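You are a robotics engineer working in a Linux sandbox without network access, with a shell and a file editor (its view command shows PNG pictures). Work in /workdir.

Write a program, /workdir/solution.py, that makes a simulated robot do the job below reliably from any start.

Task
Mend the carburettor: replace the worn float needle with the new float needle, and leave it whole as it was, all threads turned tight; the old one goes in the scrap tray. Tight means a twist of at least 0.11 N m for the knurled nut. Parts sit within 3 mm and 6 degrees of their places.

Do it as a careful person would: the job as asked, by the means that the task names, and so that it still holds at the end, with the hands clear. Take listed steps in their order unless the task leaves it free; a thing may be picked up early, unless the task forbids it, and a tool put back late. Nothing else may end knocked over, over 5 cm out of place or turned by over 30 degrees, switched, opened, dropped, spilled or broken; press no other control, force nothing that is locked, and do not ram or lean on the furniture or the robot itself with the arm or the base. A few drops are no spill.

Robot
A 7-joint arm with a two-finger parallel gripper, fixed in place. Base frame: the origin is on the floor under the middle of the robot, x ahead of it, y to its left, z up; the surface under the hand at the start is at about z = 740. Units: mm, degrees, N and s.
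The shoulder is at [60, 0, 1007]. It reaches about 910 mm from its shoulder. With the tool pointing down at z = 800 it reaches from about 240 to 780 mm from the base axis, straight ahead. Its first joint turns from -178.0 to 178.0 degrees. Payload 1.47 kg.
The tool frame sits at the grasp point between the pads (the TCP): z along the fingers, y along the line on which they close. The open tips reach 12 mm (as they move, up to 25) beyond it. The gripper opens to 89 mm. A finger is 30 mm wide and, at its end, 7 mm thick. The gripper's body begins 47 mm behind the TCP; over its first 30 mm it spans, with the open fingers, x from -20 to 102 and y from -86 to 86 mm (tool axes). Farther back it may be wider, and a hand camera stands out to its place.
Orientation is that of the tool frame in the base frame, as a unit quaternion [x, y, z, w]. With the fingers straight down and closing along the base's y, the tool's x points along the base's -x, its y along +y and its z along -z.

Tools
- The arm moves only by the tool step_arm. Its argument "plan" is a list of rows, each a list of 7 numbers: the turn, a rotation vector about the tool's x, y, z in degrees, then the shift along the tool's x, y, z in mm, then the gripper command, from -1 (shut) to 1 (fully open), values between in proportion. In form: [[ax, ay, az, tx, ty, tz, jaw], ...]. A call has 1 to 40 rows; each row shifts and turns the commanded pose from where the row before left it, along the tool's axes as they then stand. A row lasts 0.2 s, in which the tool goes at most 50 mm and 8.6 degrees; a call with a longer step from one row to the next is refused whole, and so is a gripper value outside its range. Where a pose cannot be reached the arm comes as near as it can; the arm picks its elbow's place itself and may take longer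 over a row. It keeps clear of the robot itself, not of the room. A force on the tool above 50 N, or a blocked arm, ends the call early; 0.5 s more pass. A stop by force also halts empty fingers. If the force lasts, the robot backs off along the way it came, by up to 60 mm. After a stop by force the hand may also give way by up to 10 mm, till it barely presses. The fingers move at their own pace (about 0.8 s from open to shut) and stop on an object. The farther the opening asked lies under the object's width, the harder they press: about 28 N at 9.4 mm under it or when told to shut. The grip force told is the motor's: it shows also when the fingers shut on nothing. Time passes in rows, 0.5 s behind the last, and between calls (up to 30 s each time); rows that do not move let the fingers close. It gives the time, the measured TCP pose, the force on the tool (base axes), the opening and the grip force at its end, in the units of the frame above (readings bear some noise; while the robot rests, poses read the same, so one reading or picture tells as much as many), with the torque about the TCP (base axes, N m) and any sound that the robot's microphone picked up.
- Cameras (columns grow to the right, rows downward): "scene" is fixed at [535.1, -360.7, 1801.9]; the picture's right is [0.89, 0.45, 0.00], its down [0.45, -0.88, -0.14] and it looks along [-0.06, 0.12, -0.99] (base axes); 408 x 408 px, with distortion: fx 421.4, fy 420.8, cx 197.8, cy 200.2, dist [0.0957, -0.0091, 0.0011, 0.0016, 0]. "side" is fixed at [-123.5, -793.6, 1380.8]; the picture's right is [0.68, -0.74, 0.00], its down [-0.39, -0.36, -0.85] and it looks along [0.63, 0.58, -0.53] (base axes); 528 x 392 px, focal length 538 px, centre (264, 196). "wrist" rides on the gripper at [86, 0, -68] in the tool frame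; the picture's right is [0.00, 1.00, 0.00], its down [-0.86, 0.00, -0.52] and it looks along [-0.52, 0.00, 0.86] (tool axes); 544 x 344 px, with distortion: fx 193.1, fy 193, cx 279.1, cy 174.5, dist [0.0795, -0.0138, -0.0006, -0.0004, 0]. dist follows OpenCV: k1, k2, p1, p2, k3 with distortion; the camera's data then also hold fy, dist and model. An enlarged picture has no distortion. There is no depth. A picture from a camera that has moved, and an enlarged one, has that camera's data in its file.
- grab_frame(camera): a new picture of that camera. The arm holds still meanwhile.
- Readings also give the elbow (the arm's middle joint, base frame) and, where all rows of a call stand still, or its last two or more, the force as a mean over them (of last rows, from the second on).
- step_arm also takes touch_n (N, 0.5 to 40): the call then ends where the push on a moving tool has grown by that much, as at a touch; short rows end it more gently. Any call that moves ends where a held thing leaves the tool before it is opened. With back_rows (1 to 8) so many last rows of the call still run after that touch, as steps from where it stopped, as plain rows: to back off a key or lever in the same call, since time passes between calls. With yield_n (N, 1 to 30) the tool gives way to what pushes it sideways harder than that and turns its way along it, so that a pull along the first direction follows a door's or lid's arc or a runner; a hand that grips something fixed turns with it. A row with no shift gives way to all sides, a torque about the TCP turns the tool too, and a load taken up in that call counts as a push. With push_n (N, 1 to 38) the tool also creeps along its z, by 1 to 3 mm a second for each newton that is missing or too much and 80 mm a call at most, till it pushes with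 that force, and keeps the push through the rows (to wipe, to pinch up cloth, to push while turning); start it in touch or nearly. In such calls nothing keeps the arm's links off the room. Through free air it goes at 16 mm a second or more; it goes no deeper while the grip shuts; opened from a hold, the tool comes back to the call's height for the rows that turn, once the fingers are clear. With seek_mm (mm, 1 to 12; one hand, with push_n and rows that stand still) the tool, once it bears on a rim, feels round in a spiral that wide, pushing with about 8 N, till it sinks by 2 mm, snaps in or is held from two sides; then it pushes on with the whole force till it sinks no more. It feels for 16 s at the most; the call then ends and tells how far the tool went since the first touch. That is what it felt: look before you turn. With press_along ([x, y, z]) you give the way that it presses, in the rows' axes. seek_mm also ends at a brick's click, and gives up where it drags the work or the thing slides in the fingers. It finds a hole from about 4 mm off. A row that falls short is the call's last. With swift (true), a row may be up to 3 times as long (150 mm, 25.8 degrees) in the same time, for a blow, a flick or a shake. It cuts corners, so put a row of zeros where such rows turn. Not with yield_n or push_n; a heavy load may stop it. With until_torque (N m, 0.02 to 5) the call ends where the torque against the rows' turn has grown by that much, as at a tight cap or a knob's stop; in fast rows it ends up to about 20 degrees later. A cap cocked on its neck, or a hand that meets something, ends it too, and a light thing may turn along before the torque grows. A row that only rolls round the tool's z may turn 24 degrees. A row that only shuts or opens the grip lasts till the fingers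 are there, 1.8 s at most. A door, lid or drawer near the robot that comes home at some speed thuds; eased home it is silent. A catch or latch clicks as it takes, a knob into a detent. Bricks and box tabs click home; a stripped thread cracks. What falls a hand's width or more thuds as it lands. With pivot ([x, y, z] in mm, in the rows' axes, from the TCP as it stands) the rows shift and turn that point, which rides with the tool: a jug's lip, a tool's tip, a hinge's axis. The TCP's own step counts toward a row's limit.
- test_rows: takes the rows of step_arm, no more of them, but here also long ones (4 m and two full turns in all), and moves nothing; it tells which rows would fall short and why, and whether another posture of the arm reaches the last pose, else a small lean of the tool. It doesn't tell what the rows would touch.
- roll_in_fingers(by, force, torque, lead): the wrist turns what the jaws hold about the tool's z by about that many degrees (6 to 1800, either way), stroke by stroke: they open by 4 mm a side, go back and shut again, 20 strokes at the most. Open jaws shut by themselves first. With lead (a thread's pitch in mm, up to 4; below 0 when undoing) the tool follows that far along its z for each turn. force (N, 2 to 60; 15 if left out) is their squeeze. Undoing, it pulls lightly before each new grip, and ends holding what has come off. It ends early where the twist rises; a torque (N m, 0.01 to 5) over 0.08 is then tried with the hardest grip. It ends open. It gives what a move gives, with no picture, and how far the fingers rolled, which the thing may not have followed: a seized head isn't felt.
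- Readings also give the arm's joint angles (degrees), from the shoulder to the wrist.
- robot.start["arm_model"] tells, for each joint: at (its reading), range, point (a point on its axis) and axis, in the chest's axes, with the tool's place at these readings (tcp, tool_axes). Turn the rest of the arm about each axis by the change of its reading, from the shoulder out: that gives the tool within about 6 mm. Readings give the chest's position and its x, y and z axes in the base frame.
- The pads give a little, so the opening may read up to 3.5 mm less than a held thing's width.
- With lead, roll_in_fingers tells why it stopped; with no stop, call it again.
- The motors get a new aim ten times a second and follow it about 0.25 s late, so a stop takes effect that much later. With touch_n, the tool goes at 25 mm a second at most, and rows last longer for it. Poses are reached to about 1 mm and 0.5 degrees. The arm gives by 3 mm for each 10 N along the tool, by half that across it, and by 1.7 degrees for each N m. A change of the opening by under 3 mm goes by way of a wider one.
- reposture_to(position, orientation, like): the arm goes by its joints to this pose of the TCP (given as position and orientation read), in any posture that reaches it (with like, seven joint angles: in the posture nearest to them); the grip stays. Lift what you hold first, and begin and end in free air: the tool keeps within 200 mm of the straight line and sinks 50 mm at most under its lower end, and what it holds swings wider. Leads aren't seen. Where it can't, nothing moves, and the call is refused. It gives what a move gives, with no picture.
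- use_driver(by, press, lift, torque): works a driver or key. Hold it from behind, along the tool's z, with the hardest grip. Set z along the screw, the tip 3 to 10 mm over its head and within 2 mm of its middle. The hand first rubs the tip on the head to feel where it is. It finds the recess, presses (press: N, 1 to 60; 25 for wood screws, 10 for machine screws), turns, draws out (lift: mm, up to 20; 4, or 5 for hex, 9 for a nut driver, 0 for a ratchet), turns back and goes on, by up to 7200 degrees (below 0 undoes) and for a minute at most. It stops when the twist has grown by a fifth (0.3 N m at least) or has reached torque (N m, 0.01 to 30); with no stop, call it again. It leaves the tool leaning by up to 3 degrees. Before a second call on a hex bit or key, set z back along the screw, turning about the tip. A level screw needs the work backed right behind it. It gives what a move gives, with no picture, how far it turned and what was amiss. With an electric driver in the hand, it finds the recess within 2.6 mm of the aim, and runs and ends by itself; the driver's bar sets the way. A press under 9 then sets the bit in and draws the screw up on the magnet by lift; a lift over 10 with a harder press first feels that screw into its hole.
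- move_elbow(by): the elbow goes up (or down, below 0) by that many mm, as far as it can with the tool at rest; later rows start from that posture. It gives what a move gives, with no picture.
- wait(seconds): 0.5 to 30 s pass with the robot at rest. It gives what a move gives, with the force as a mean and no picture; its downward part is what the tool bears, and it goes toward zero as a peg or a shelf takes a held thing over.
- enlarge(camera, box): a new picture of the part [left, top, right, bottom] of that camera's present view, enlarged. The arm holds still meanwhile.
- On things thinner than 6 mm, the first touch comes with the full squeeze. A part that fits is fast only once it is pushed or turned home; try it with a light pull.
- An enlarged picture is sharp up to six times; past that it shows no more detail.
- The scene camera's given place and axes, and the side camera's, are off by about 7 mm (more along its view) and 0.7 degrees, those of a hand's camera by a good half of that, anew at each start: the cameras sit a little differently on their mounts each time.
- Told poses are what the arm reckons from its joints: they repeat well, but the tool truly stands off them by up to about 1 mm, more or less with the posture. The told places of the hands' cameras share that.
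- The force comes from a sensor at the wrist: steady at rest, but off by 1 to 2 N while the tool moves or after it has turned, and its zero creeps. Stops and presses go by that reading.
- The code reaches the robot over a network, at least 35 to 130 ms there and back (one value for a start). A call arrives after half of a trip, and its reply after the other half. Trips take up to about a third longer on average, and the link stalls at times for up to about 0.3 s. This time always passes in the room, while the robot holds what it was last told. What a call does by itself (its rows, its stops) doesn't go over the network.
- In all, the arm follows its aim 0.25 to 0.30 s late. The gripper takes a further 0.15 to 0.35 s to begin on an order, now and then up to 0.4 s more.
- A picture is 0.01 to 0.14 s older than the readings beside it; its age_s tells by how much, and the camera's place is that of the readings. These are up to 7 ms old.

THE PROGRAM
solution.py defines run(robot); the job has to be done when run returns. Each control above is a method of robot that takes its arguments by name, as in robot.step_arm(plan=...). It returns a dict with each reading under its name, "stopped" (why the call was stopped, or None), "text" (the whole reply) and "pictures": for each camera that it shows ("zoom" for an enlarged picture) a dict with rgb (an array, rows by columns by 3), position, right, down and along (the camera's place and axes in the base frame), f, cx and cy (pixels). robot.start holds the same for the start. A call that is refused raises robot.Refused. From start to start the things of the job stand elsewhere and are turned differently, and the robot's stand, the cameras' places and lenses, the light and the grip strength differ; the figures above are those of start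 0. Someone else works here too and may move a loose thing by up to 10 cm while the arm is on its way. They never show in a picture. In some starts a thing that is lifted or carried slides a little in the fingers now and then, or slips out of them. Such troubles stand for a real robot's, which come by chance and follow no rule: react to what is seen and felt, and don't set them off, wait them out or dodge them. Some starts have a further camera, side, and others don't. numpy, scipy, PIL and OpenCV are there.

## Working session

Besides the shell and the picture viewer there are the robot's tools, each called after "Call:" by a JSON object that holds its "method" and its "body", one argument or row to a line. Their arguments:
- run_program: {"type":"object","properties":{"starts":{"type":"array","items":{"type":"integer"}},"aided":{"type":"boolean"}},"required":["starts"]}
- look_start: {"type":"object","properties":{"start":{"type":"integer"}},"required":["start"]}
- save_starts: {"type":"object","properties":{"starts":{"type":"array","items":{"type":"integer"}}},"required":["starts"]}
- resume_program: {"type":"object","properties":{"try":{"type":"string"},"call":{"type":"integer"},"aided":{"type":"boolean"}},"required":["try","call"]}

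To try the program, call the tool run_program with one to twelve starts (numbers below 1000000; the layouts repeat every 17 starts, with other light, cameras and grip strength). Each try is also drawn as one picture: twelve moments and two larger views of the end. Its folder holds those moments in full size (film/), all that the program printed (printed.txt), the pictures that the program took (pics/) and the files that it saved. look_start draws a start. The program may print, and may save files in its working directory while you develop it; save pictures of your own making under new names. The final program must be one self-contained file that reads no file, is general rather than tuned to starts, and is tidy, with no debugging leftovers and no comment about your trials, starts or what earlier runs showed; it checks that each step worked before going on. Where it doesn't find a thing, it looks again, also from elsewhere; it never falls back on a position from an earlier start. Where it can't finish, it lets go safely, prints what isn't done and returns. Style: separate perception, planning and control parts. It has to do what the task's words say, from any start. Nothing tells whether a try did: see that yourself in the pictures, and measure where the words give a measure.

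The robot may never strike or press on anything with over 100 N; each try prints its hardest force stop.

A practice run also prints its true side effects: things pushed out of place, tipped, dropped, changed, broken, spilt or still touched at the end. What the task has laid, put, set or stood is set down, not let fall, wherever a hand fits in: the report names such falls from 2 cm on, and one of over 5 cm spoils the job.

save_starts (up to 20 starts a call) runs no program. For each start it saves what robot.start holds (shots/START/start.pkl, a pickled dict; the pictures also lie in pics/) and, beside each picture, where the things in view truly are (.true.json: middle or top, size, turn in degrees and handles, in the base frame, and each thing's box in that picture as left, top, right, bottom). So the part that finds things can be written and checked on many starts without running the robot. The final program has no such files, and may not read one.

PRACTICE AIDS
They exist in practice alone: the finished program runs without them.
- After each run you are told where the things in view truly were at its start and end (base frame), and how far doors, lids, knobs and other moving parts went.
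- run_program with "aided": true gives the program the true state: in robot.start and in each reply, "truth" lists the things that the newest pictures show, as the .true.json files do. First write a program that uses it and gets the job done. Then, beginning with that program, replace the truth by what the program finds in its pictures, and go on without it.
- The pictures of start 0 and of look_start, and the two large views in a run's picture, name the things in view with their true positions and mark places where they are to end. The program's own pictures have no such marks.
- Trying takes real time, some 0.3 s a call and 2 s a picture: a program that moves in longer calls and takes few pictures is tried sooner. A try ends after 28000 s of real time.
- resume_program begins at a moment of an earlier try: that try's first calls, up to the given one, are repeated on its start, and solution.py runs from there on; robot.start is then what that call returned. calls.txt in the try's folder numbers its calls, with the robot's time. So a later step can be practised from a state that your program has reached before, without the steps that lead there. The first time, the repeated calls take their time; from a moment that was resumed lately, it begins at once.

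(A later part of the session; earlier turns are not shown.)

Call:
{"method": "run_program", "body": {
  "starts": [0,3,5,6,7,9,11,12],
  "aided": true
}}

```text
start 0: the program ran to its end; ended at 473 s after 254 calls; force stops 0; side effects: none; picture: runs/048_start0/film.png
truly, at the start (base frame, mm): new float needle middle [550.0, 105.0, 750.0], turned -127.0 degrees; float chamber middle [455.0, -135.0, 829.0], turned -90.0 degrees; knurled nut middle [455.0, -135.0, 854.0], turned -90.0 degrees; carb scrap top [550.0, -158.0, 744.0], turned -91.0 degrees; scrap tray middle [550.0, -158.0, 752.0], turned -91.0 degrees; needle block middle [505.0, 35.0, 750.0], turned -90.0 degrees; carburettor leaflet middle [585.0, -465.0, 873.0], turned -93.0 degrees
truly, at the end (base frame, mm): new float needle middle [439.0, -122.0, 816.0], turned 178.0 degrees; twin float middle [394.0, -270.0, 752.0], turned -120.0 degrees; float chamber middle [441.0, 165.0, 757.0], turned -120.0 degrees; knurled nut middle [337.0, 5.0, 747.0], turned -14.0 degrees; worn float needle middle [443.0, -144.0, 816.0], turned 101.0 degrees; carb scrap top [550.0, -158.0, 744.0], turned -91.0 degrees; scrap tray middle [550.0, -158.0, 752.0], turned -91.0 degrees; needle block middle [505.0, 35.0, 750.0], turned -90.0 degrees; carburettor leaflet middle [585.0, -465.0, 873.0], turned -93.0 degrees
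[29 t42] SHORT STOPPED ['raise_elbow', 'try_travel', 'g', 'travel'] : row 1
[113 t208] step_arm STOPPED: stopped in row 8: the held thing left the tool; the commanded pose is now the measured one
Trying again: the arm stopped: stopped in row 8: the held thing left the tool; the commanded pose is now the measured one.
[167 t311] SHORT STOPPED ['raise_elbow', 'try_travel', 'g', 'travel'] : row 1
[168 t312] SHORT STOPPED ['raise_elbow', 'try_travel', 'g', 'travel'] : row 1
[175 t323] SHORT STOPPED ['raise_elbow', 'try_travel', 'g', 'look'] : row 1
[176 t324] SHORT STOPPED ['raise_elbow', 'try_travel', 'g', 'look'] : row 1
[179 t329] SHORT STOPPED ['raise_elbow', 'try_travel', 'g', 'look'] : row 1
[180 t330] SHORT STOPPED ['raise_elbow', 'try_travel', 'g', 'look'] : row 1
[199 t369] SHORT STOPPED ['raise_elbow', 'try_travel', 'g', 'overlook'] : row 1
[209 t380] END FAILED worn the hand cannot get at the worn needle
[253 t469] END FAILED new the hand cannot get at the new needle
Stopped: the hand cannot get at the new needle. Not done: n; n; n.
[254 t473] END cpu 50 j3max 33 j7max 159

start 3: the program ran to its end; ended at 754 s after 394 calls; force stops 0; side effects: none; picture: runs/048_start3/film.png
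truly, at the start (base frame, mm): new float needle middle [472.0, 432.0, 750.0], turned -162.0 degrees; float chamber middle [523.0, 191.0, 829.0], turned -45.0 degrees; knurled nut middle [523.0, 191.0, 854.0], turned -45.0 degrees; carb scrap top [578.0, 289.0, 744.0], turned 62.0 degrees; needle block middle [438.0, 346.0, 750.0], turned -45.0 degrees; scrap tray middle [578.0, 289.0, 752.0], turned 62.0 degrees
truly, at the end (base frame, mm): twin float middle [567.0, 43.0, 752.0], turned 0.0 degrees; float chamber middle [354.0, 254.0, 757.0], turned 0.0 degrees; knurled nut middle [651.0, 213.0, 747.0], turned -38.0 degrees; worn float needle middle [535.0, 192.0, 819.0], turned -23.0 degrees; carb scrap top [578.0, 289.0, 744.0], turned 62.0 degrees; carburettor leaflet middle [804.0, -32.0, 873.0], turned -62.0 degrees; scrap tray middle [578.0, 289.0, 752.0], turned 62.0 degrees; needle block middle [438.0, 346.0, 750.0], turned -45.0 degrees
[182 t350] END FAILED worn the hand cannot get at the worn needle
[192 t381] step_arm STOPPED: stopped in row 13: the held thing left the tool; the commanded pose is now the measured one
Trying again: the arm stopped: stopped in row 13: the held thing left the tool; the commanded pose is now the measured one.
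[214 t414] SHORT STOPPED ['raise_elbow', 'try_travel', 'g', 'look'] : row 1
[215 t415] SHORT STOPPED ['raise_elbow', 'try_travel', 'g', 'look'] : row 1
[261 t521] SHORT STOPPED ['raise_elbow', 'try_travel', 'g', 'overlook'] : row 1
[276 t538] SHORT STOPPED ['raise_elbow', 'try_travel', 'g', 'look'] : row 1
[281 t547] SHORT STOPPED ['raise_elbow', 'try_travel', 'g', 'look'] : row 1
[288 t560] SHORT STOPPED ['raise_elbow', 'try_travel', 'g', 'look'] : row 1
[291 t568] SHORT STOPPED ['raise_elbow', 'try_travel', 'g', 'overlook'] : row 1
[292 t570] SHORT STOPPED ['raise_elbow', 'try_travel', 'g', 'overlook'] : row 1
[333 t633] SHORT STOPPED ['raise_elbow', 'try_travel', 'g', 'look'] : row 1
[367 t701] SHORT STOPPED ['raise_elbow', 'try_travel', 'g', 'overlook'] : row 1
Stopped: the new needle is nowhere to be seen. Not done: put the new needle in; n; n; n.
[394 t754] END cpu 102 j3max 64 j7max 156

start 5: the program ran to its end; ended at 797 s after 425 calls; force stops 0; side effects: none; picture: runs/048_start5/film.png
truly, at the start (base frame, mm): new float needle middle [540.0, -18.0, 750.0], turned -8.0 degrees; float chamber middle [405.0, -185.0, 829.0], turned -90.0 degrees; knurled nut middle [405.0, -185.0, 854.0], turned -90.0 degrees; carb scrap top [375.0, -385.0, 744.0], turned -90.0 degrees; scrap tray middle [375.0, -385.0, 752.0], turned -90.0 degrees; carburettor leaflet middle [541.0, -518.0, 873.0], turned -90.0 degrees
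truly, at the end (base frame, mm): new float needle middle [404.0, -199.0, 823.0], turned 60.0 degrees; twin float middle [329.0, 174.0, 752.0], turned -120.0 degrees; float chamber middle [450.0, 144.0, 757.0], turned -120.0 degrees; knurled nut middle [509.0, -156.0, 747.0], turned -118.0 degrees; worn float needle middle [375.0, -386.0, 754.0], turned -28.0 degrees; carb scrap top [375.0, -385.0, 744.0], turned -90.0 degrees; scrap tray middle [375.0, -385.0, 752.0], turned -90.0 degrees; needle block middle [455.0, -15.0, 750.0], turned -90.0 degrees; carburettor leaflet middle [541.0, -518.0, 873.0], turned -90.0 degrees
[120 t211] SHORT STOPPED ['raise_elbow', 'try_travel', 'g', 'look'] : row 1
[124 t218] SHORT STOPPED ['raise_elbow', 'try_travel', 'g', 'travel'] : row 1
[125 t219] SHORT STOPPED ['raise_elbow', 'try_travel', 'g', 'travel'] : row 1
Trying again: something is in the way of the chamber.
[146 t256] SHORT STOPPED ['raise_elbow', 'try_travel', 'g', 'look'] : row 1
[162 t288] SHORT STOPPED ['raise_elbow', 'try_travel', 'g', 'look'] : row 1
[163 t289] SHORT STOPPED ['raise_elbow', 'try_travel', 'g', 'look'] : row 1
[168 t301] SHORT STOPPED ['raise_elbow', 'try_travel', 'g', 'look'] : row 1
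[169 t302] SHORT STOPPED ['raise_elbow', 'try_travel', 'g', 'look'] : row 1
[184 t330] SHORT STOPPED ['raise_elbow', 'try_travel', 'g', 'overlook'] : row 1
[188 t334] SHORT STOPPED ['raise_elbow', 'try_travel', 'g', 'overlook'] : row 1
[213 t386] END OK worn
[223 t413] step_arm STOPPED: stopped in row 27: the held thing left the tool; the commanded pose is now the measured one
Trying again: the arm stopped: stopped in row 27: the held thing left the tool; the commanded pose is now the measured one.
[278 t517] SHORT STOPPED ['raise_elbow', 'try_travel', 'g', 'travel'] : row 1
[279 t518] SHORT STOPPED ['raise_elbow', 'try_travel', 'g', 'travel'] : row 1
[287 t531] SHORT STOPPED ['raise_elbow', 'try_travel', 'g', 'look'] : row 1
[288 t532] SHORT STOPPED ['raise_elbow', 'try_travel', 'g', 'look'] : row 1
[327 t622] SHORT STOPPED ['raise_elbow', 'try_travel', 'g', 'look'] : row 1
[328 t623] SHORT STOPPED ['raise_elbow', 'try_travel', 'g', 'look'] : row 1
[334 t634] SHORT STOPPED ['raise_elbow', 'try_travel', 'g', 'travel'] : row 1
[335 t634] SHORT STOPPED ['raise_elbow', 'try_travel', 'g', 'travel'] : row 1
[369 t702] SHORT STOPPED ['raise_elbow', 'try_travel', 'g', 'look'] : row 1
[370 t703] SHORT STOPPED ['raise_elbow', 'try_travel', 'g', 'look'] : row 1
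[373 t705] SHORT STOPPED ['raise_elbow', 'try_travel', 'g', 'look'] : row 1
[374 t706] SHORT STOPPED ['raise_elbow', 'try_travel', 'g', 'look'] : row 1
[391 t734] SHORT STOPPED ['raise_elbow', 'try_travel', 'g', 'overlook'] : row 1
[397 t741] END OK new
[420 t779] END OK new
Stopped: the hand cannot get at the new needle. Not done: n.
[425 t797] END cpu 72 j3max 44 j7max 161

start 6: the program ran to its end; ended at 579 s after 313 calls; force stops 0; side effects: none; picture: runs/048_start6/film.png
truly, at the start (base frame, mm): float chamber middle [488.0, 297.0, 829.0], turned -45.0 degrees; knurled nut middle [488.0, 297.0, 854.0], turned -45.0 degrees; carb scrap top [608.0, 134.0, 744.0], turned -45.0 degrees; needle block middle [403.0, 453.0, 750.0], turned -45.0 degrees
truly, at the end (base frame, mm): new float needle middle [481.0, 308.0, 816.0], turned -12.0 degrees; twin float middle [362.0, 254.0, 752.0], turned 0.0 degrees; float chamber middle [318.0, 359.0, 757.0], turned 0.0 degrees; knurled nut middle [551.0, 381.0, 747.0], turned 102.0 degrees; worn float needle middle [505.0, 301.0, 815.0], turned -76.0 degrees; carb scrap top [608.0, 134.0, 744.0], turned -45.0 degrees; scrap tray middle [608.0, 134.0, 752.0], turned -45.0 degrees; needle block middle [403.0, 453.0, 750.0], turned -45.0 degrees; carburettor leaflet middle [822.0, 152.0, 873.0], turned -45.0 degrees
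[107 t197] step_arm STOPPED: stopped in row 1: the held thing left the tool; the commanded pose is now the measured one
Trying again: the arm stopped: stopped in row 1: the held thing left the tool; the commanded pose is now the measured one.
[157 t295] SHORT STOPPED ['raise_elbow', 'try_travel', 'g', 'travel'] : row 1
[158 t296] SHORT STOPPED ['raise_elbow', 'try_travel', 'g', 'travel'] : row 1
[165 t307] SHORT STOPPED ['raise_elbow', 'try_travel', 'g', 'look'] : row 1
[166 t308] SHORT STOPPED ['raise_elbow', 'try_travel', 'g', 'look'] : row 1
[169 t313] SHORT STOPPED ['raise_elbow', 'try_travel', 'g', 'look'] : row 1
[170 t314] SHORT STOPPED ['raise_elbow', 'try_travel', 'g', 'look'] : row 1
[211 t394] SHORT STOPPED ['raise_elbow', 'try_travel', 'g', 'overlook'] : row 1
[212 t395] SHORT STOPPED ['raise_elbow', 'try_travel', 'g', 'overlook'] : row 1
[219 t405] END FAILED worn the hand cannot get at the worn needle
[263 t495] SHORT STOPPED ['raise_elbow', 'try_travel', 'g', 'look'] : row 1
[264 t496] SHORT STOPPED ['raise_elbow', 'try_travel', 'g', 'look'] : row 1
[267 t503] SHORT STOPPED ['raise_elbow', 'try_travel', 'g', 'overlook'] : row 1
[268 t505] SHORT STOPPED ['raise_elbow', 'try_travel', 'g', 'overlook'] : row 1
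[287 t533] SHORT STOPPED ['raise_elbow', 'try_travel', 'g', 'look'] : row 1
[290 t538] SHORT STOPPED ['raise_elbow', 'try_travel', 'g', 'look'] : row 1
[291 t539] SHORT STOPPED ['raise_elbow', 'try_travel', 'g', 'look'] : row 1
[298 t554] SHORT STOPPED ['raise_elbow', 'try_travel', 'g', 'look'] : row 1
[299 t555] SHORT STOPPED ['raise_elbow', 'try_travel', 'g', 'look'] : row 1
[302 t560] SHORT STOPPED ['raise_elbow', 'try_travel', 'g', 'look'] : row 1
[303 t561] SHORT STOPPED ['raise_elbow', 'try_travel', 'g', 'look'] : row 1
[306 t565] SHORT STOPPED ['raise_elbow', 'try_travel', 'g', 'look'] : row 1
[307 t566] SHORT STOPPED ['raise_elbow', 'try_travel', 'g', 'look'] : row 1
[310 t571] SHORT STOPPED ['raise_elbow', 'try_travel', 'g', 'look'] : row 1
[311 t572] SHORT STOPPED ['raise_elbow', 'try_travel', 'g', 'look'] : row 1
[312 t572] END FAILED new the hand cannot get at the new needle
Stopped: the hand cannot get at the new needle. Not done: n; n; n.
[313 t579] END cpu 54 j3max 48 j7max 158

start 7: the program ran to its end; ended at 446 s after 237 calls; force stops 0; side effects: none; picture: runs/048_start7/film.png
truly, at the start (base frame, mm): float chamber middle [453.0, 262.0, 829.0], turned -45.0 degrees; knurled nut middle [453.0, 262.0, 854.0], turned -45.0 degrees; carb scrap top [516.0, 362.0, 744.0], turned -138.0 degrees
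truly, at the end (base frame, mm): new float needle middle [447.0, 252.0, 815.0], turned -151.0 degrees; twin float middle [497.0, 92.0, 752.0], turned 0.0 degrees; float chamber middle [283.0, 325.0, 757.0], turned -1.0 degrees; knurled nut middle [325.0, 495.0, 747.0], turned -63.0 degrees; worn float needle middle [427.0, 270.0, 815.0], turned -27.0 degrees; carb scrap top [516.0, 362.0, 744.0], turned -138.0 degrees; scrap tray middle [516.0, 362.0, 752.0], turned -138.0 degrees; needle block middle [368.0, 417.0, 750.0], turned -45.0 degrees; carburettor leaflet middle [729.0, 145.0, 873.0], turned -46.0 degrees
[191 t357] END FAILED worn the hand cannot get at the worn needle
[230 t432] SHORT STOPPED ['raise_elbow', 'try_travel', 'g', 'overlook'] : row 1
[236 t440] END FAILED new the hand cannot get at the new needle
Stopped: the hand cannot get at the new needle. Not done: n; n; n.
[237 t446] END cpu 39 j3max 32 j7max 144

start 9: the program ran to its end; ended at 522 s after 281 calls; force stops 0; side effects: none; picture: runs/048_start9/film.png
truly, at the start (base frame, mm): float chamber middle [405.0, -235.0, 829.0], turned -90.0 degrees; knurled nut middle [405.0, -235.0, 854.0], turned -90.0 degrees; carb scrap top [375.0, -435.0, 744.0], turned -90.0 degrees; needle block middle [455.0, -65.0, 750.0], turned -90.0 degrees
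truly, at the end (base frame, mm): new float needle middle [419.0, -210.0, 816.0], turned 94.0 degrees; twin float middle [481.0, 139.0, 752.0], turned -120.0 degrees; float chamber middle [376.0, 80.0, 757.0], turned -120.0 degrees; knurled nut middle [511.0, -204.0, 747.0], turned 64.0 degrees; worn float needle middle [384.0, -429.0, 748.0], turned 127.0 degrees; carb scrap top [375.0, -435.0, 744.0], turned -90.0 degrees; needle block middle [455.0, -65.0, 750.0], turned -90.0 degrees; scrap tray middle [375.0, -435.0, 752.0], turned -90.0 degrees; carburettor leaflet middle [549.0, -580.0, 873.0], turned -90.0 degrees
[40 t67] SHORT STOPPED ['raise_elbow', 'try_travel', 'g', 'look'] : row 1
[41 t68] SHORT STOPPED ['raise_elbow', 'try_travel', 'g', 'look'] : row 1
[127 t238] SHORT STOPPED ['raise_elbow', 'try_travel', 'g', 'look'] : row 1
[128 t239] SHORT STOPPED ['raise_elbow', 'try_travel', 'g', 'look'] : row 1
[132 t246] SHORT STOPPED ['raise_elbow', 'try_travel', 'g', 'travel'] : row 1
[133 t247] SHORT STOPPED ['raise_elbow', 'try_travel', 'g', 'travel'] : row 1
[154 t290] SHORT STOPPED ['raise_elbow', 'try_travel', 'g', 'travel'] : row 1
[155 t291] SHORT STOPPED ['raise_elbow', 'try_travel', 'g', 'travel'] : row 1
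[170 t326] SHORT STOPPED ['raise_elbow', 'try_travel', 'g', 'look'] : row 1
[171 t327] SHORT STOPPED ['raise_elbow', 'try_travel', 'g', 'look'] : row 1
[174 t332] SHORT STOPPED ['raise_elbow', 'try_travel', 'g', 'look'] : row 1
[175 t333] SHORT STOPPED ['raise_elbow', 'try_travel', 'g', 'look'] : row 1
[179 t342] SHORT STOPPED ['raise_elbow', 'try_travel', 'g', 'travel'] : row 1
[180 t343] SHORT STOPPED ['raise_elbow', 'try_travel', 'g', 'travel'] : row 1
[192 t365] SHORT STOPPED ['raise_elbow', 'try_travel', 'g', 'overlook'] : row 1
[196 t368] SHORT STOPPED ['raise_elbow', 'try_travel', 'g', 'overlook'] : row 1
[197 t370] SHORT STOPPED ['raise_elbow', 'try_travel', 'g', 'overlook'] : row 1
[217 t409] SHORT STOPPED ['raise_elbow', 'try_travel', 'g', 'overlook'] : row 1
[218 t410] SHORT STOPPED ['raise_elbow', 'try_travel', 'g', 'overlook'] : row 1
[225 t420] SHORT STOPPED ['raise_elbow', 'try_travel', 'g', 'look'] : row 1
[226 t421] SHORT STOPPED ['raise_elbow', 'try_travel', 'g', 'look'] : row 1
[227 t421] END OK worn
[248 t467] SHORT STOPPED ['raise_elbow', 'try_travel', 'g', 'look'] : row 1
[249 t468] SHORT STOPPED ['raise_elbow', 'try_travel', 'g', 'look'] : row 1
[252 t470] SHORT STOPPED ['raise_elbow', 'try_travel', 'g', 'look'] : row 1
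[253 t471] SHORT STOPPED ['raise_elbow', 'try_travel', 'g', 'look'] : row 1
[270 t501] SHORT STOPPED ['raise_elbow', 'try_travel', 'g', 'overlook'] : row 1
[280 t516] END FAILED new the hand cannot get at the new needle
Stopped: the hand cannot get at the new needle. Not done: n; n; n.
[281 t522] END cpu 39 j3max 50 j7max 128

start 11: the program ran to its end; ended at 457 s after 247 calls; force stops 0; side effects: none; picture: runs/048_start11/film.png
truly, at the start (base frame, mm): float chamber middle [455.0, -235.0, 829.0], turned -90.0 degrees; knurled nut middle [455.0, -235.0, 854.0], turned -90.0 degrees; carb scrap top [425.0, -435.0, 744.0], turned -90.0 degrees; needle block middle [505.0, -65.0, 750.0], turned -90.0 degrees; scrap tray middle [425.0, -435.0, 752.0], turned -90.0 degrees
truly, at the end (base frame, mm): new float needle middle [445.0, -247.0, 822.0], turned -162.0 degrees; twin float middle [335.0, -220.0, 752.0], turned -120.0 degrees; float chamber middle [381.0, -10.0, 757.0], turned -120.0 degrees; knurled nut middle [561.0, -205.0, 747.0], turned -117.0 degrees; worn float needle middle [443.0, -244.0, 815.0], turned 108.0 degrees; carb scrap top [425.0, -435.0, 744.0], turned -90.0 degrees; needle block middle [505.0, -65.0, 750.0], turned -90.0 degrees; scrap tray middle [425.0, -435.0, 752.0], turned -90.0 degrees; carburettor leaflet middle [594.0, -567.0, 873.0], turned -89.0 degrees
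[120 t221] SHORT STOPPED ['raise_elbow', 'try_travel', 'g', 'look'] : row 1
[121 t222] SHORT STOPPED ['raise_elbow', 'try_travel', 'g', 'look'] : row 1
[177 t331] SHORT STOPPED ['raise_elbow', 'try_travel', 'g', 'overlook'] : row 1
[178 t332] SHORT STOPPED ['raise_elbow', 'try_travel', 'g', 'overlook'] : row 1
[183 t338] SHORT STOPPED ['raise_elbow', 'try_travel', 'g', 'look'] : row 1
[184 t339] SHORT STOPPED ['raise_elbow', 'try_travel', 'g', 'look'] : row 1
[187 t343] END FAILED worn the hand cannot get at the worn needle
[198 t380] SHORT STOPPED ['raise_elbow', 'try_travel', 'g', 'travel'] : row 1
[199 t381] SHORT STOPPED ['raise_elbow', 'try_travel', 'g', 'travel'] : row 1
[214 t399] SHORT STOPPED ['raise_elbow', 'try_travel', 'g', 'look'] : row 1
[215 t400] SHORT STOPPED ['raise_elbow', 'try_travel', 'g', 'look'] : row 1
[218 t405] SHORT STOPPED ['raise_elbow', 'try_travel', 'g', 'look'] : row 1
[219 t406] SHORT STOPPED ['raise_elbow', 'try_travel', 'g', 'look'] : row 1
[222 t409] SHORT STOPPED ['raise_elbow', 'try_travel', 'g', 'look'] : row 1
[223 t410] SHORT STOPPED ['raise_elbow', 'try_travel', 'g', 'look'] : row 1
[240 t439] SHORT STOPPED ['raise_elbow', 'try_travel', 'g', 'overlook'] : row 1
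[246 t447] END FAILED new the hand cannot get at the new needle
Stopped: the hand cannot get at the new needle. Not done: n; n; n.
[247 t457] END cpu 50 j3max 54 j7max 144

start 12: the program ran to its end; ended at 1095 s after 631 calls; force stops 0; side effects: none; picture: runs/048_start12/film.png
truly, at the start (base frame, mm): float chamber middle [156.0, -488.0, 829.0], turned -135.0 degrees; knurled nut middle [156.0, -488.0, 854.0], turned -135.0 degrees; carb scrap top [-7.0, -608.0, 744.0], turned -135.0 degrees; scrap tray middle [-7.0, -608.0, 752.0], turned -135.0 degrees; carburettor leaflet middle [-3.0, -826.0, 873.0], turned -135.0 degrees
truly, at the end (base frame, mm): new float needle middle [145.0, -501.0, 823.0], turned 163.0 degrees; twin float middle [326.0, -256.0, 752.0], turned 180.0 degrees; float chamber middle [444.0, -247.0, 757.0], turned 180.0 degrees; knurled nut middle [251.0, -542.0, 747.0], turned -146.0 degrees; worn float needle middle [143.0, -485.0, 816.0], turned -144.0 degrees; carb scrap top [-7.0, -608.0, 744.0], turned -135.0 degrees; scrap tray middle [-7.0, -608.0, 752.0], turned -135.0 degrees; needle block middle [311.0, -403.0, 750.0], turned -135.0 degrees; carburettor leaflet middle [-3.0, -826.0, 873.0], turned -135.0 degrees
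lbow', 'try_travel', 'g', 'look'] : row 1
[437 t770] SHORT STOPPED ['raise_elbow', 'try_travel', 'g', 'look'] : row 1
[442 t777] SHORT STOPPED ['raise_elbow', 'try_travel', 'g', 'look'] : row 1
[443 t778] SHORT STOPPED ['raise_elbow', 'try_travel', 'g', 'look'] : row 1
[474 t852] SHORT STOPPED ['raise_elbow', 'try_travel', 'g', 'look'] : row 1
[475 t853] SHORT STOPPED ['raise_elbow', 'try_travel', 'g', 'look'] : row 1
[478 t858] SHORT STOPPED ['raise_elbow', 'try_travel', 'g', 'look'] : row 1
[479 t858] SHORT STOPPED ['raise_elbow', 'try_travel', 'g', 'look'] : row 1
[496 t882] SHORT STOPPED ['raise_elbow', 'try_travel', 'g', 'look'] : row 1
[499 t886] SHORT STOPPED ['raise_elbow', 'try_travel', 'g', 'look'] : row 1
[500 t887] SHORT STOPPED ['raise_elbow', 'try_travel', 'g', 'look'] : row 1
[503 t891] SHORT STOPPED ['raise_elbow', 'try_travel', 'g', 'look'] : row 1
[504 t892] SHORT STOPPED ['raise_elbow', 'try_travel', 'g', 'look'] : row 1
[507 t897] SHORT STOPPED ['raise_elbow', 'try_travel', 'g', 'look'] : row 1
[508 t897] SHORT STOPPED ['raise_elbow', 'try_travel', 'g', 'look'] : row 1
[511 t901] SHORT STOPPED ['raise_elbow', 'try_travel', 'g', 'look'] : row 1
[512 t902] SHORT STOPPED ['raise_elbow', 'try_travel', 'g', 'look'] : row 1
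[515 t905] SHORT STOPPED ['raise_elbow', 'try_travel', 'g', 'look'] : row 1
[516 t906] SHORT STOPPED ['raise_elbow', 'try_travel', 'g', 'look'] : row 1
[537 t940] SHORT STOPPED ['raise_elbow', 'try_travel', 'g', 'look'] : row 1
[583 t1014] SHORT STOPPED ['raise_elbow', 'try_travel', 'g', 'look'] : row 1
[584 t1015] SHORT STOPPED ['raise_elbow', 'try_travel', 'g', 'look'] : row 1
[587 t1020] SHORT STOPPED ['raise_elbow', 'try_travel', 'g', 'look'] : row 1
[590 t1024] SHORT STOPPED ['raise_elbow', 'try_travel', 'g', 'look'] : row 1
[591 t1025] SHORT STOPPED ['raise_elbow', 'try_travel', 'g', 'look'] : row 1
[594 t1030] SHORT STOPPED ['raise_elbow', 'try_travel', 'g', 'look'] : row 1
[595 t1030] SHORT STOPPED ['raise_elbow', 'try_travel', 'g', 'look'] : row 1
[616 t1065] SHORT STOPPED ['raise_elbow', 'try_travel', 'g', 'look'] : row 1
[617 t1066] SHORT STOPPED ['raise_elbow', 'try_travel', 'g', 'look'] : row 1
[620 t1071] SHORT STOPPED ['raise_elbow', 'try_travel', 'g', 'look'] : row 1
[621 t1072] SHORT STOPPED ['raise_elbow', 'try_travel', 'g', 'look'] : row 1
[630 t1093] END FAILED new the new needle is nowhere to be seen
Stopped: the new needle is nowhere to be seen. Not done: n.
[631 t1095] END cpu 129 j3max 64 j7max 160
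```

```bash
cd /workdir; cat tools/hook.py; cat tools/dev.sh; wc -l src/*; ls runs | tail -5
```

```text
# ---------------- dev hook
import pickle as _pk, time as _time, sys as _sys, traceback as _tb
np.set_printoptions(precision=1,suppress=True,linewidth=200)
TRUTH={}; TAG=[None]; _N=[0]; JOB=[None]; VERB=[1]
class _Spy:
    def __init__(s,r): s._r=r; s.start=r.start; s.Refused=r.Refused; s.n=0; s.jm=0; s._t(r.start); s.last=r.start; s.log=open('log.txt','w')
    def _t(s,r):
        for t in r.get('truth',[]): TRUTH[t['name']]=dict(t,at=s.n)
    def __getattr__(s,name):
        f=getattr(s._r,name)
        def call(**kw):
            r=f(**kw); s.n+=1; s._t(r)
            fr=_sys._getframe(1); st=[]
            while fr and len(st)<4: st.append(fr.f_code.co_name); fr=fr.f_back
            if 'position' in r:
                s.last=r; s.jm=np.maximum(s.jm,np.abs(r['joint angles'])[[2,6]]); R=Rotation.from_quat(r['orientation']).as_matrix()
                s.log.write('%d t%.0f %s %s n%d %s p%s a%s F%s T%s op%.1f g%.0f j%s %s\n'%(s.n,r['time_s'],name,'<'.join(st),len(kw.get('plan',[])),{k:v for k,v in kw.items() if k not in('plan','position','orientation','like')},np.array(r['position']),np.array(hand_angles(rigid(R))),np.array(r['wrist_force']),np.round(r['wrist_torque'],2).tolist(),r['opening'],r['gripper_force'],np.array(r['joint angles'])[[2,6]],(r.get('stopped') or '').replace('the force on the tool changed by as much as was asked; the commanded pose now lies on the row\'s line, as far along as the tool got','TOUCH'))); s.log.flush()
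            if r.get('stopped') and 'as was asked' not in str(r['stopped']) and 'torque' not in str(r['stopped']): say('%s STOPPED: %s'%(name,r['stopped']))
            if 'out of reach' in r.get('text',''): say('SHORT STOPPED',st,r['text'][r['text'].index('as the arm can')+14:].split('\n')[0])
            if 'sound' in r.get('text','').lower() or r.get('sound'): say('SOUND',r.get('sound') or r['text'][-200:])
            return r
        return call
_SAID=[]
def say(*a):
    m='[%d t%.0f] '%(SPY[0].n,SPY[0].last.get('time_s',0))+' '.join(map(str,a)); open('said.txt','a').write(m+'\n')
    if any(k in m for k in('END','Traceback','File ','SOUND','STOPPED')): print(m[:700])
    SPY[0].log.write('   # '+' '.join(map(str,a))+'\n')
def _save(v,cam):
    d=dict(v.__dict__); d['truth']={k:t for k,t in TRUTH.items()}; d['cam']=cam; d['call']=SPY[0].n
    if JOB[0]: d['poses']={k.name:p for k,p in JOB[0].room.poses.items()}; d['floor']=JOB[0].room.floor
    fr=_sys._getframe(2); tag=fr.f_code.co_name
    while tag in('look','look_twice','<listcomp>','<genexpr>'): fr=fr.f_back; tag=fr.f_code.co_name
    th=fr.f_locals.get('thing'); tag+='_'+th.name.replace(' ','') if th else ''
    name='d%03d_%s'%(_N[0],TAG[0] or tag); _N[0]+=1
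    _pk.dump(d,open(name+'.pkl','wb')); v.name=name
    return v
SPY=[None]
_p,_c=Eyes.picture,Eyes.close_up
Eyes.picture=lambda s,camera='wrist':_save(_p(s,camera),camera)
Eyes.close_up=lambda s,point,radius,camera='wrist':_save(_c(s,point,radius,camera),camera)
def spy(robot):
    SPY[0]=_Spy(robot); return SPY[0]
def true_pose(name):
    t=TRUTH[name]; return upright((*t['centre'][:2],t['foot_top_z'][0]),t['yaw'])
_TN={'nut':'knurled nut','chamber':'float chamber','float':'twin float','new needle':'new float needle','worn needle':'worn float needle','scrap tray':'scrap tray','needle block':'needle block','leaflet':'carburettor leaflet'}
def rel(p):
    r=JOB[0].room; C=r.poses.get(CARB,np.eye(4)); q=inverse(C)@p
    return '%s y%.0f up%.2f'%(q[:3,3],yaw_of(q),q[2,2])
def terr(thing,pose):
    t=TRUTH.get(_TN.get(thing.name))
    if not t or pose is None or t['at']<SPY[0].n-1 or 'centre' not in t: return ''
    return 'err %s'%(carry(pose,thing.middle)-t['centre'])
def _wrap(owner,name,post):
    f=getattr(owner,name) if not isinstance(owner,dict) else owner[name]
    def g(*a,**k):
        t0=_time.process_time()
        try: r=f(*a,**k)
        except Trouble as e:
            if not getattr(e,'said',0): say('RAISE in',name,repr(e)); e.said=1
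            raise
        m=post(r,*a,**k)
        if m: say(name,m)
        return r
    if isinstance(owner,dict): owner[name]=g
    else: setattr(owner,name,g)
#!/bin/bash
# solution.py = src + hooks (+ optional extra file)
cd /workdir; cat src/*.py tools/hook.py tools/hook2.py $1 > solution.py; python3 -m py_compile solution.py
    25 src/00_head.py
   122 src/10_geometry.py
    17 src/20_parts.py
    69 src/22_shapes.py
   101 src/24_things.py
   119 src/30_perception.py
   108 src/31_plan.py
   215 src/32_outline.py
   236 src/40_planning.py
    85 src/42_routes.py
   157 src/44_moves.py
   152 src/50_control.py
   198 src/52_scout.py
   249 src/54_handler.py
   168 src/60_job.py
  2021 total
048_start3
048_start5
048_start6
048_start7
048_start9
```

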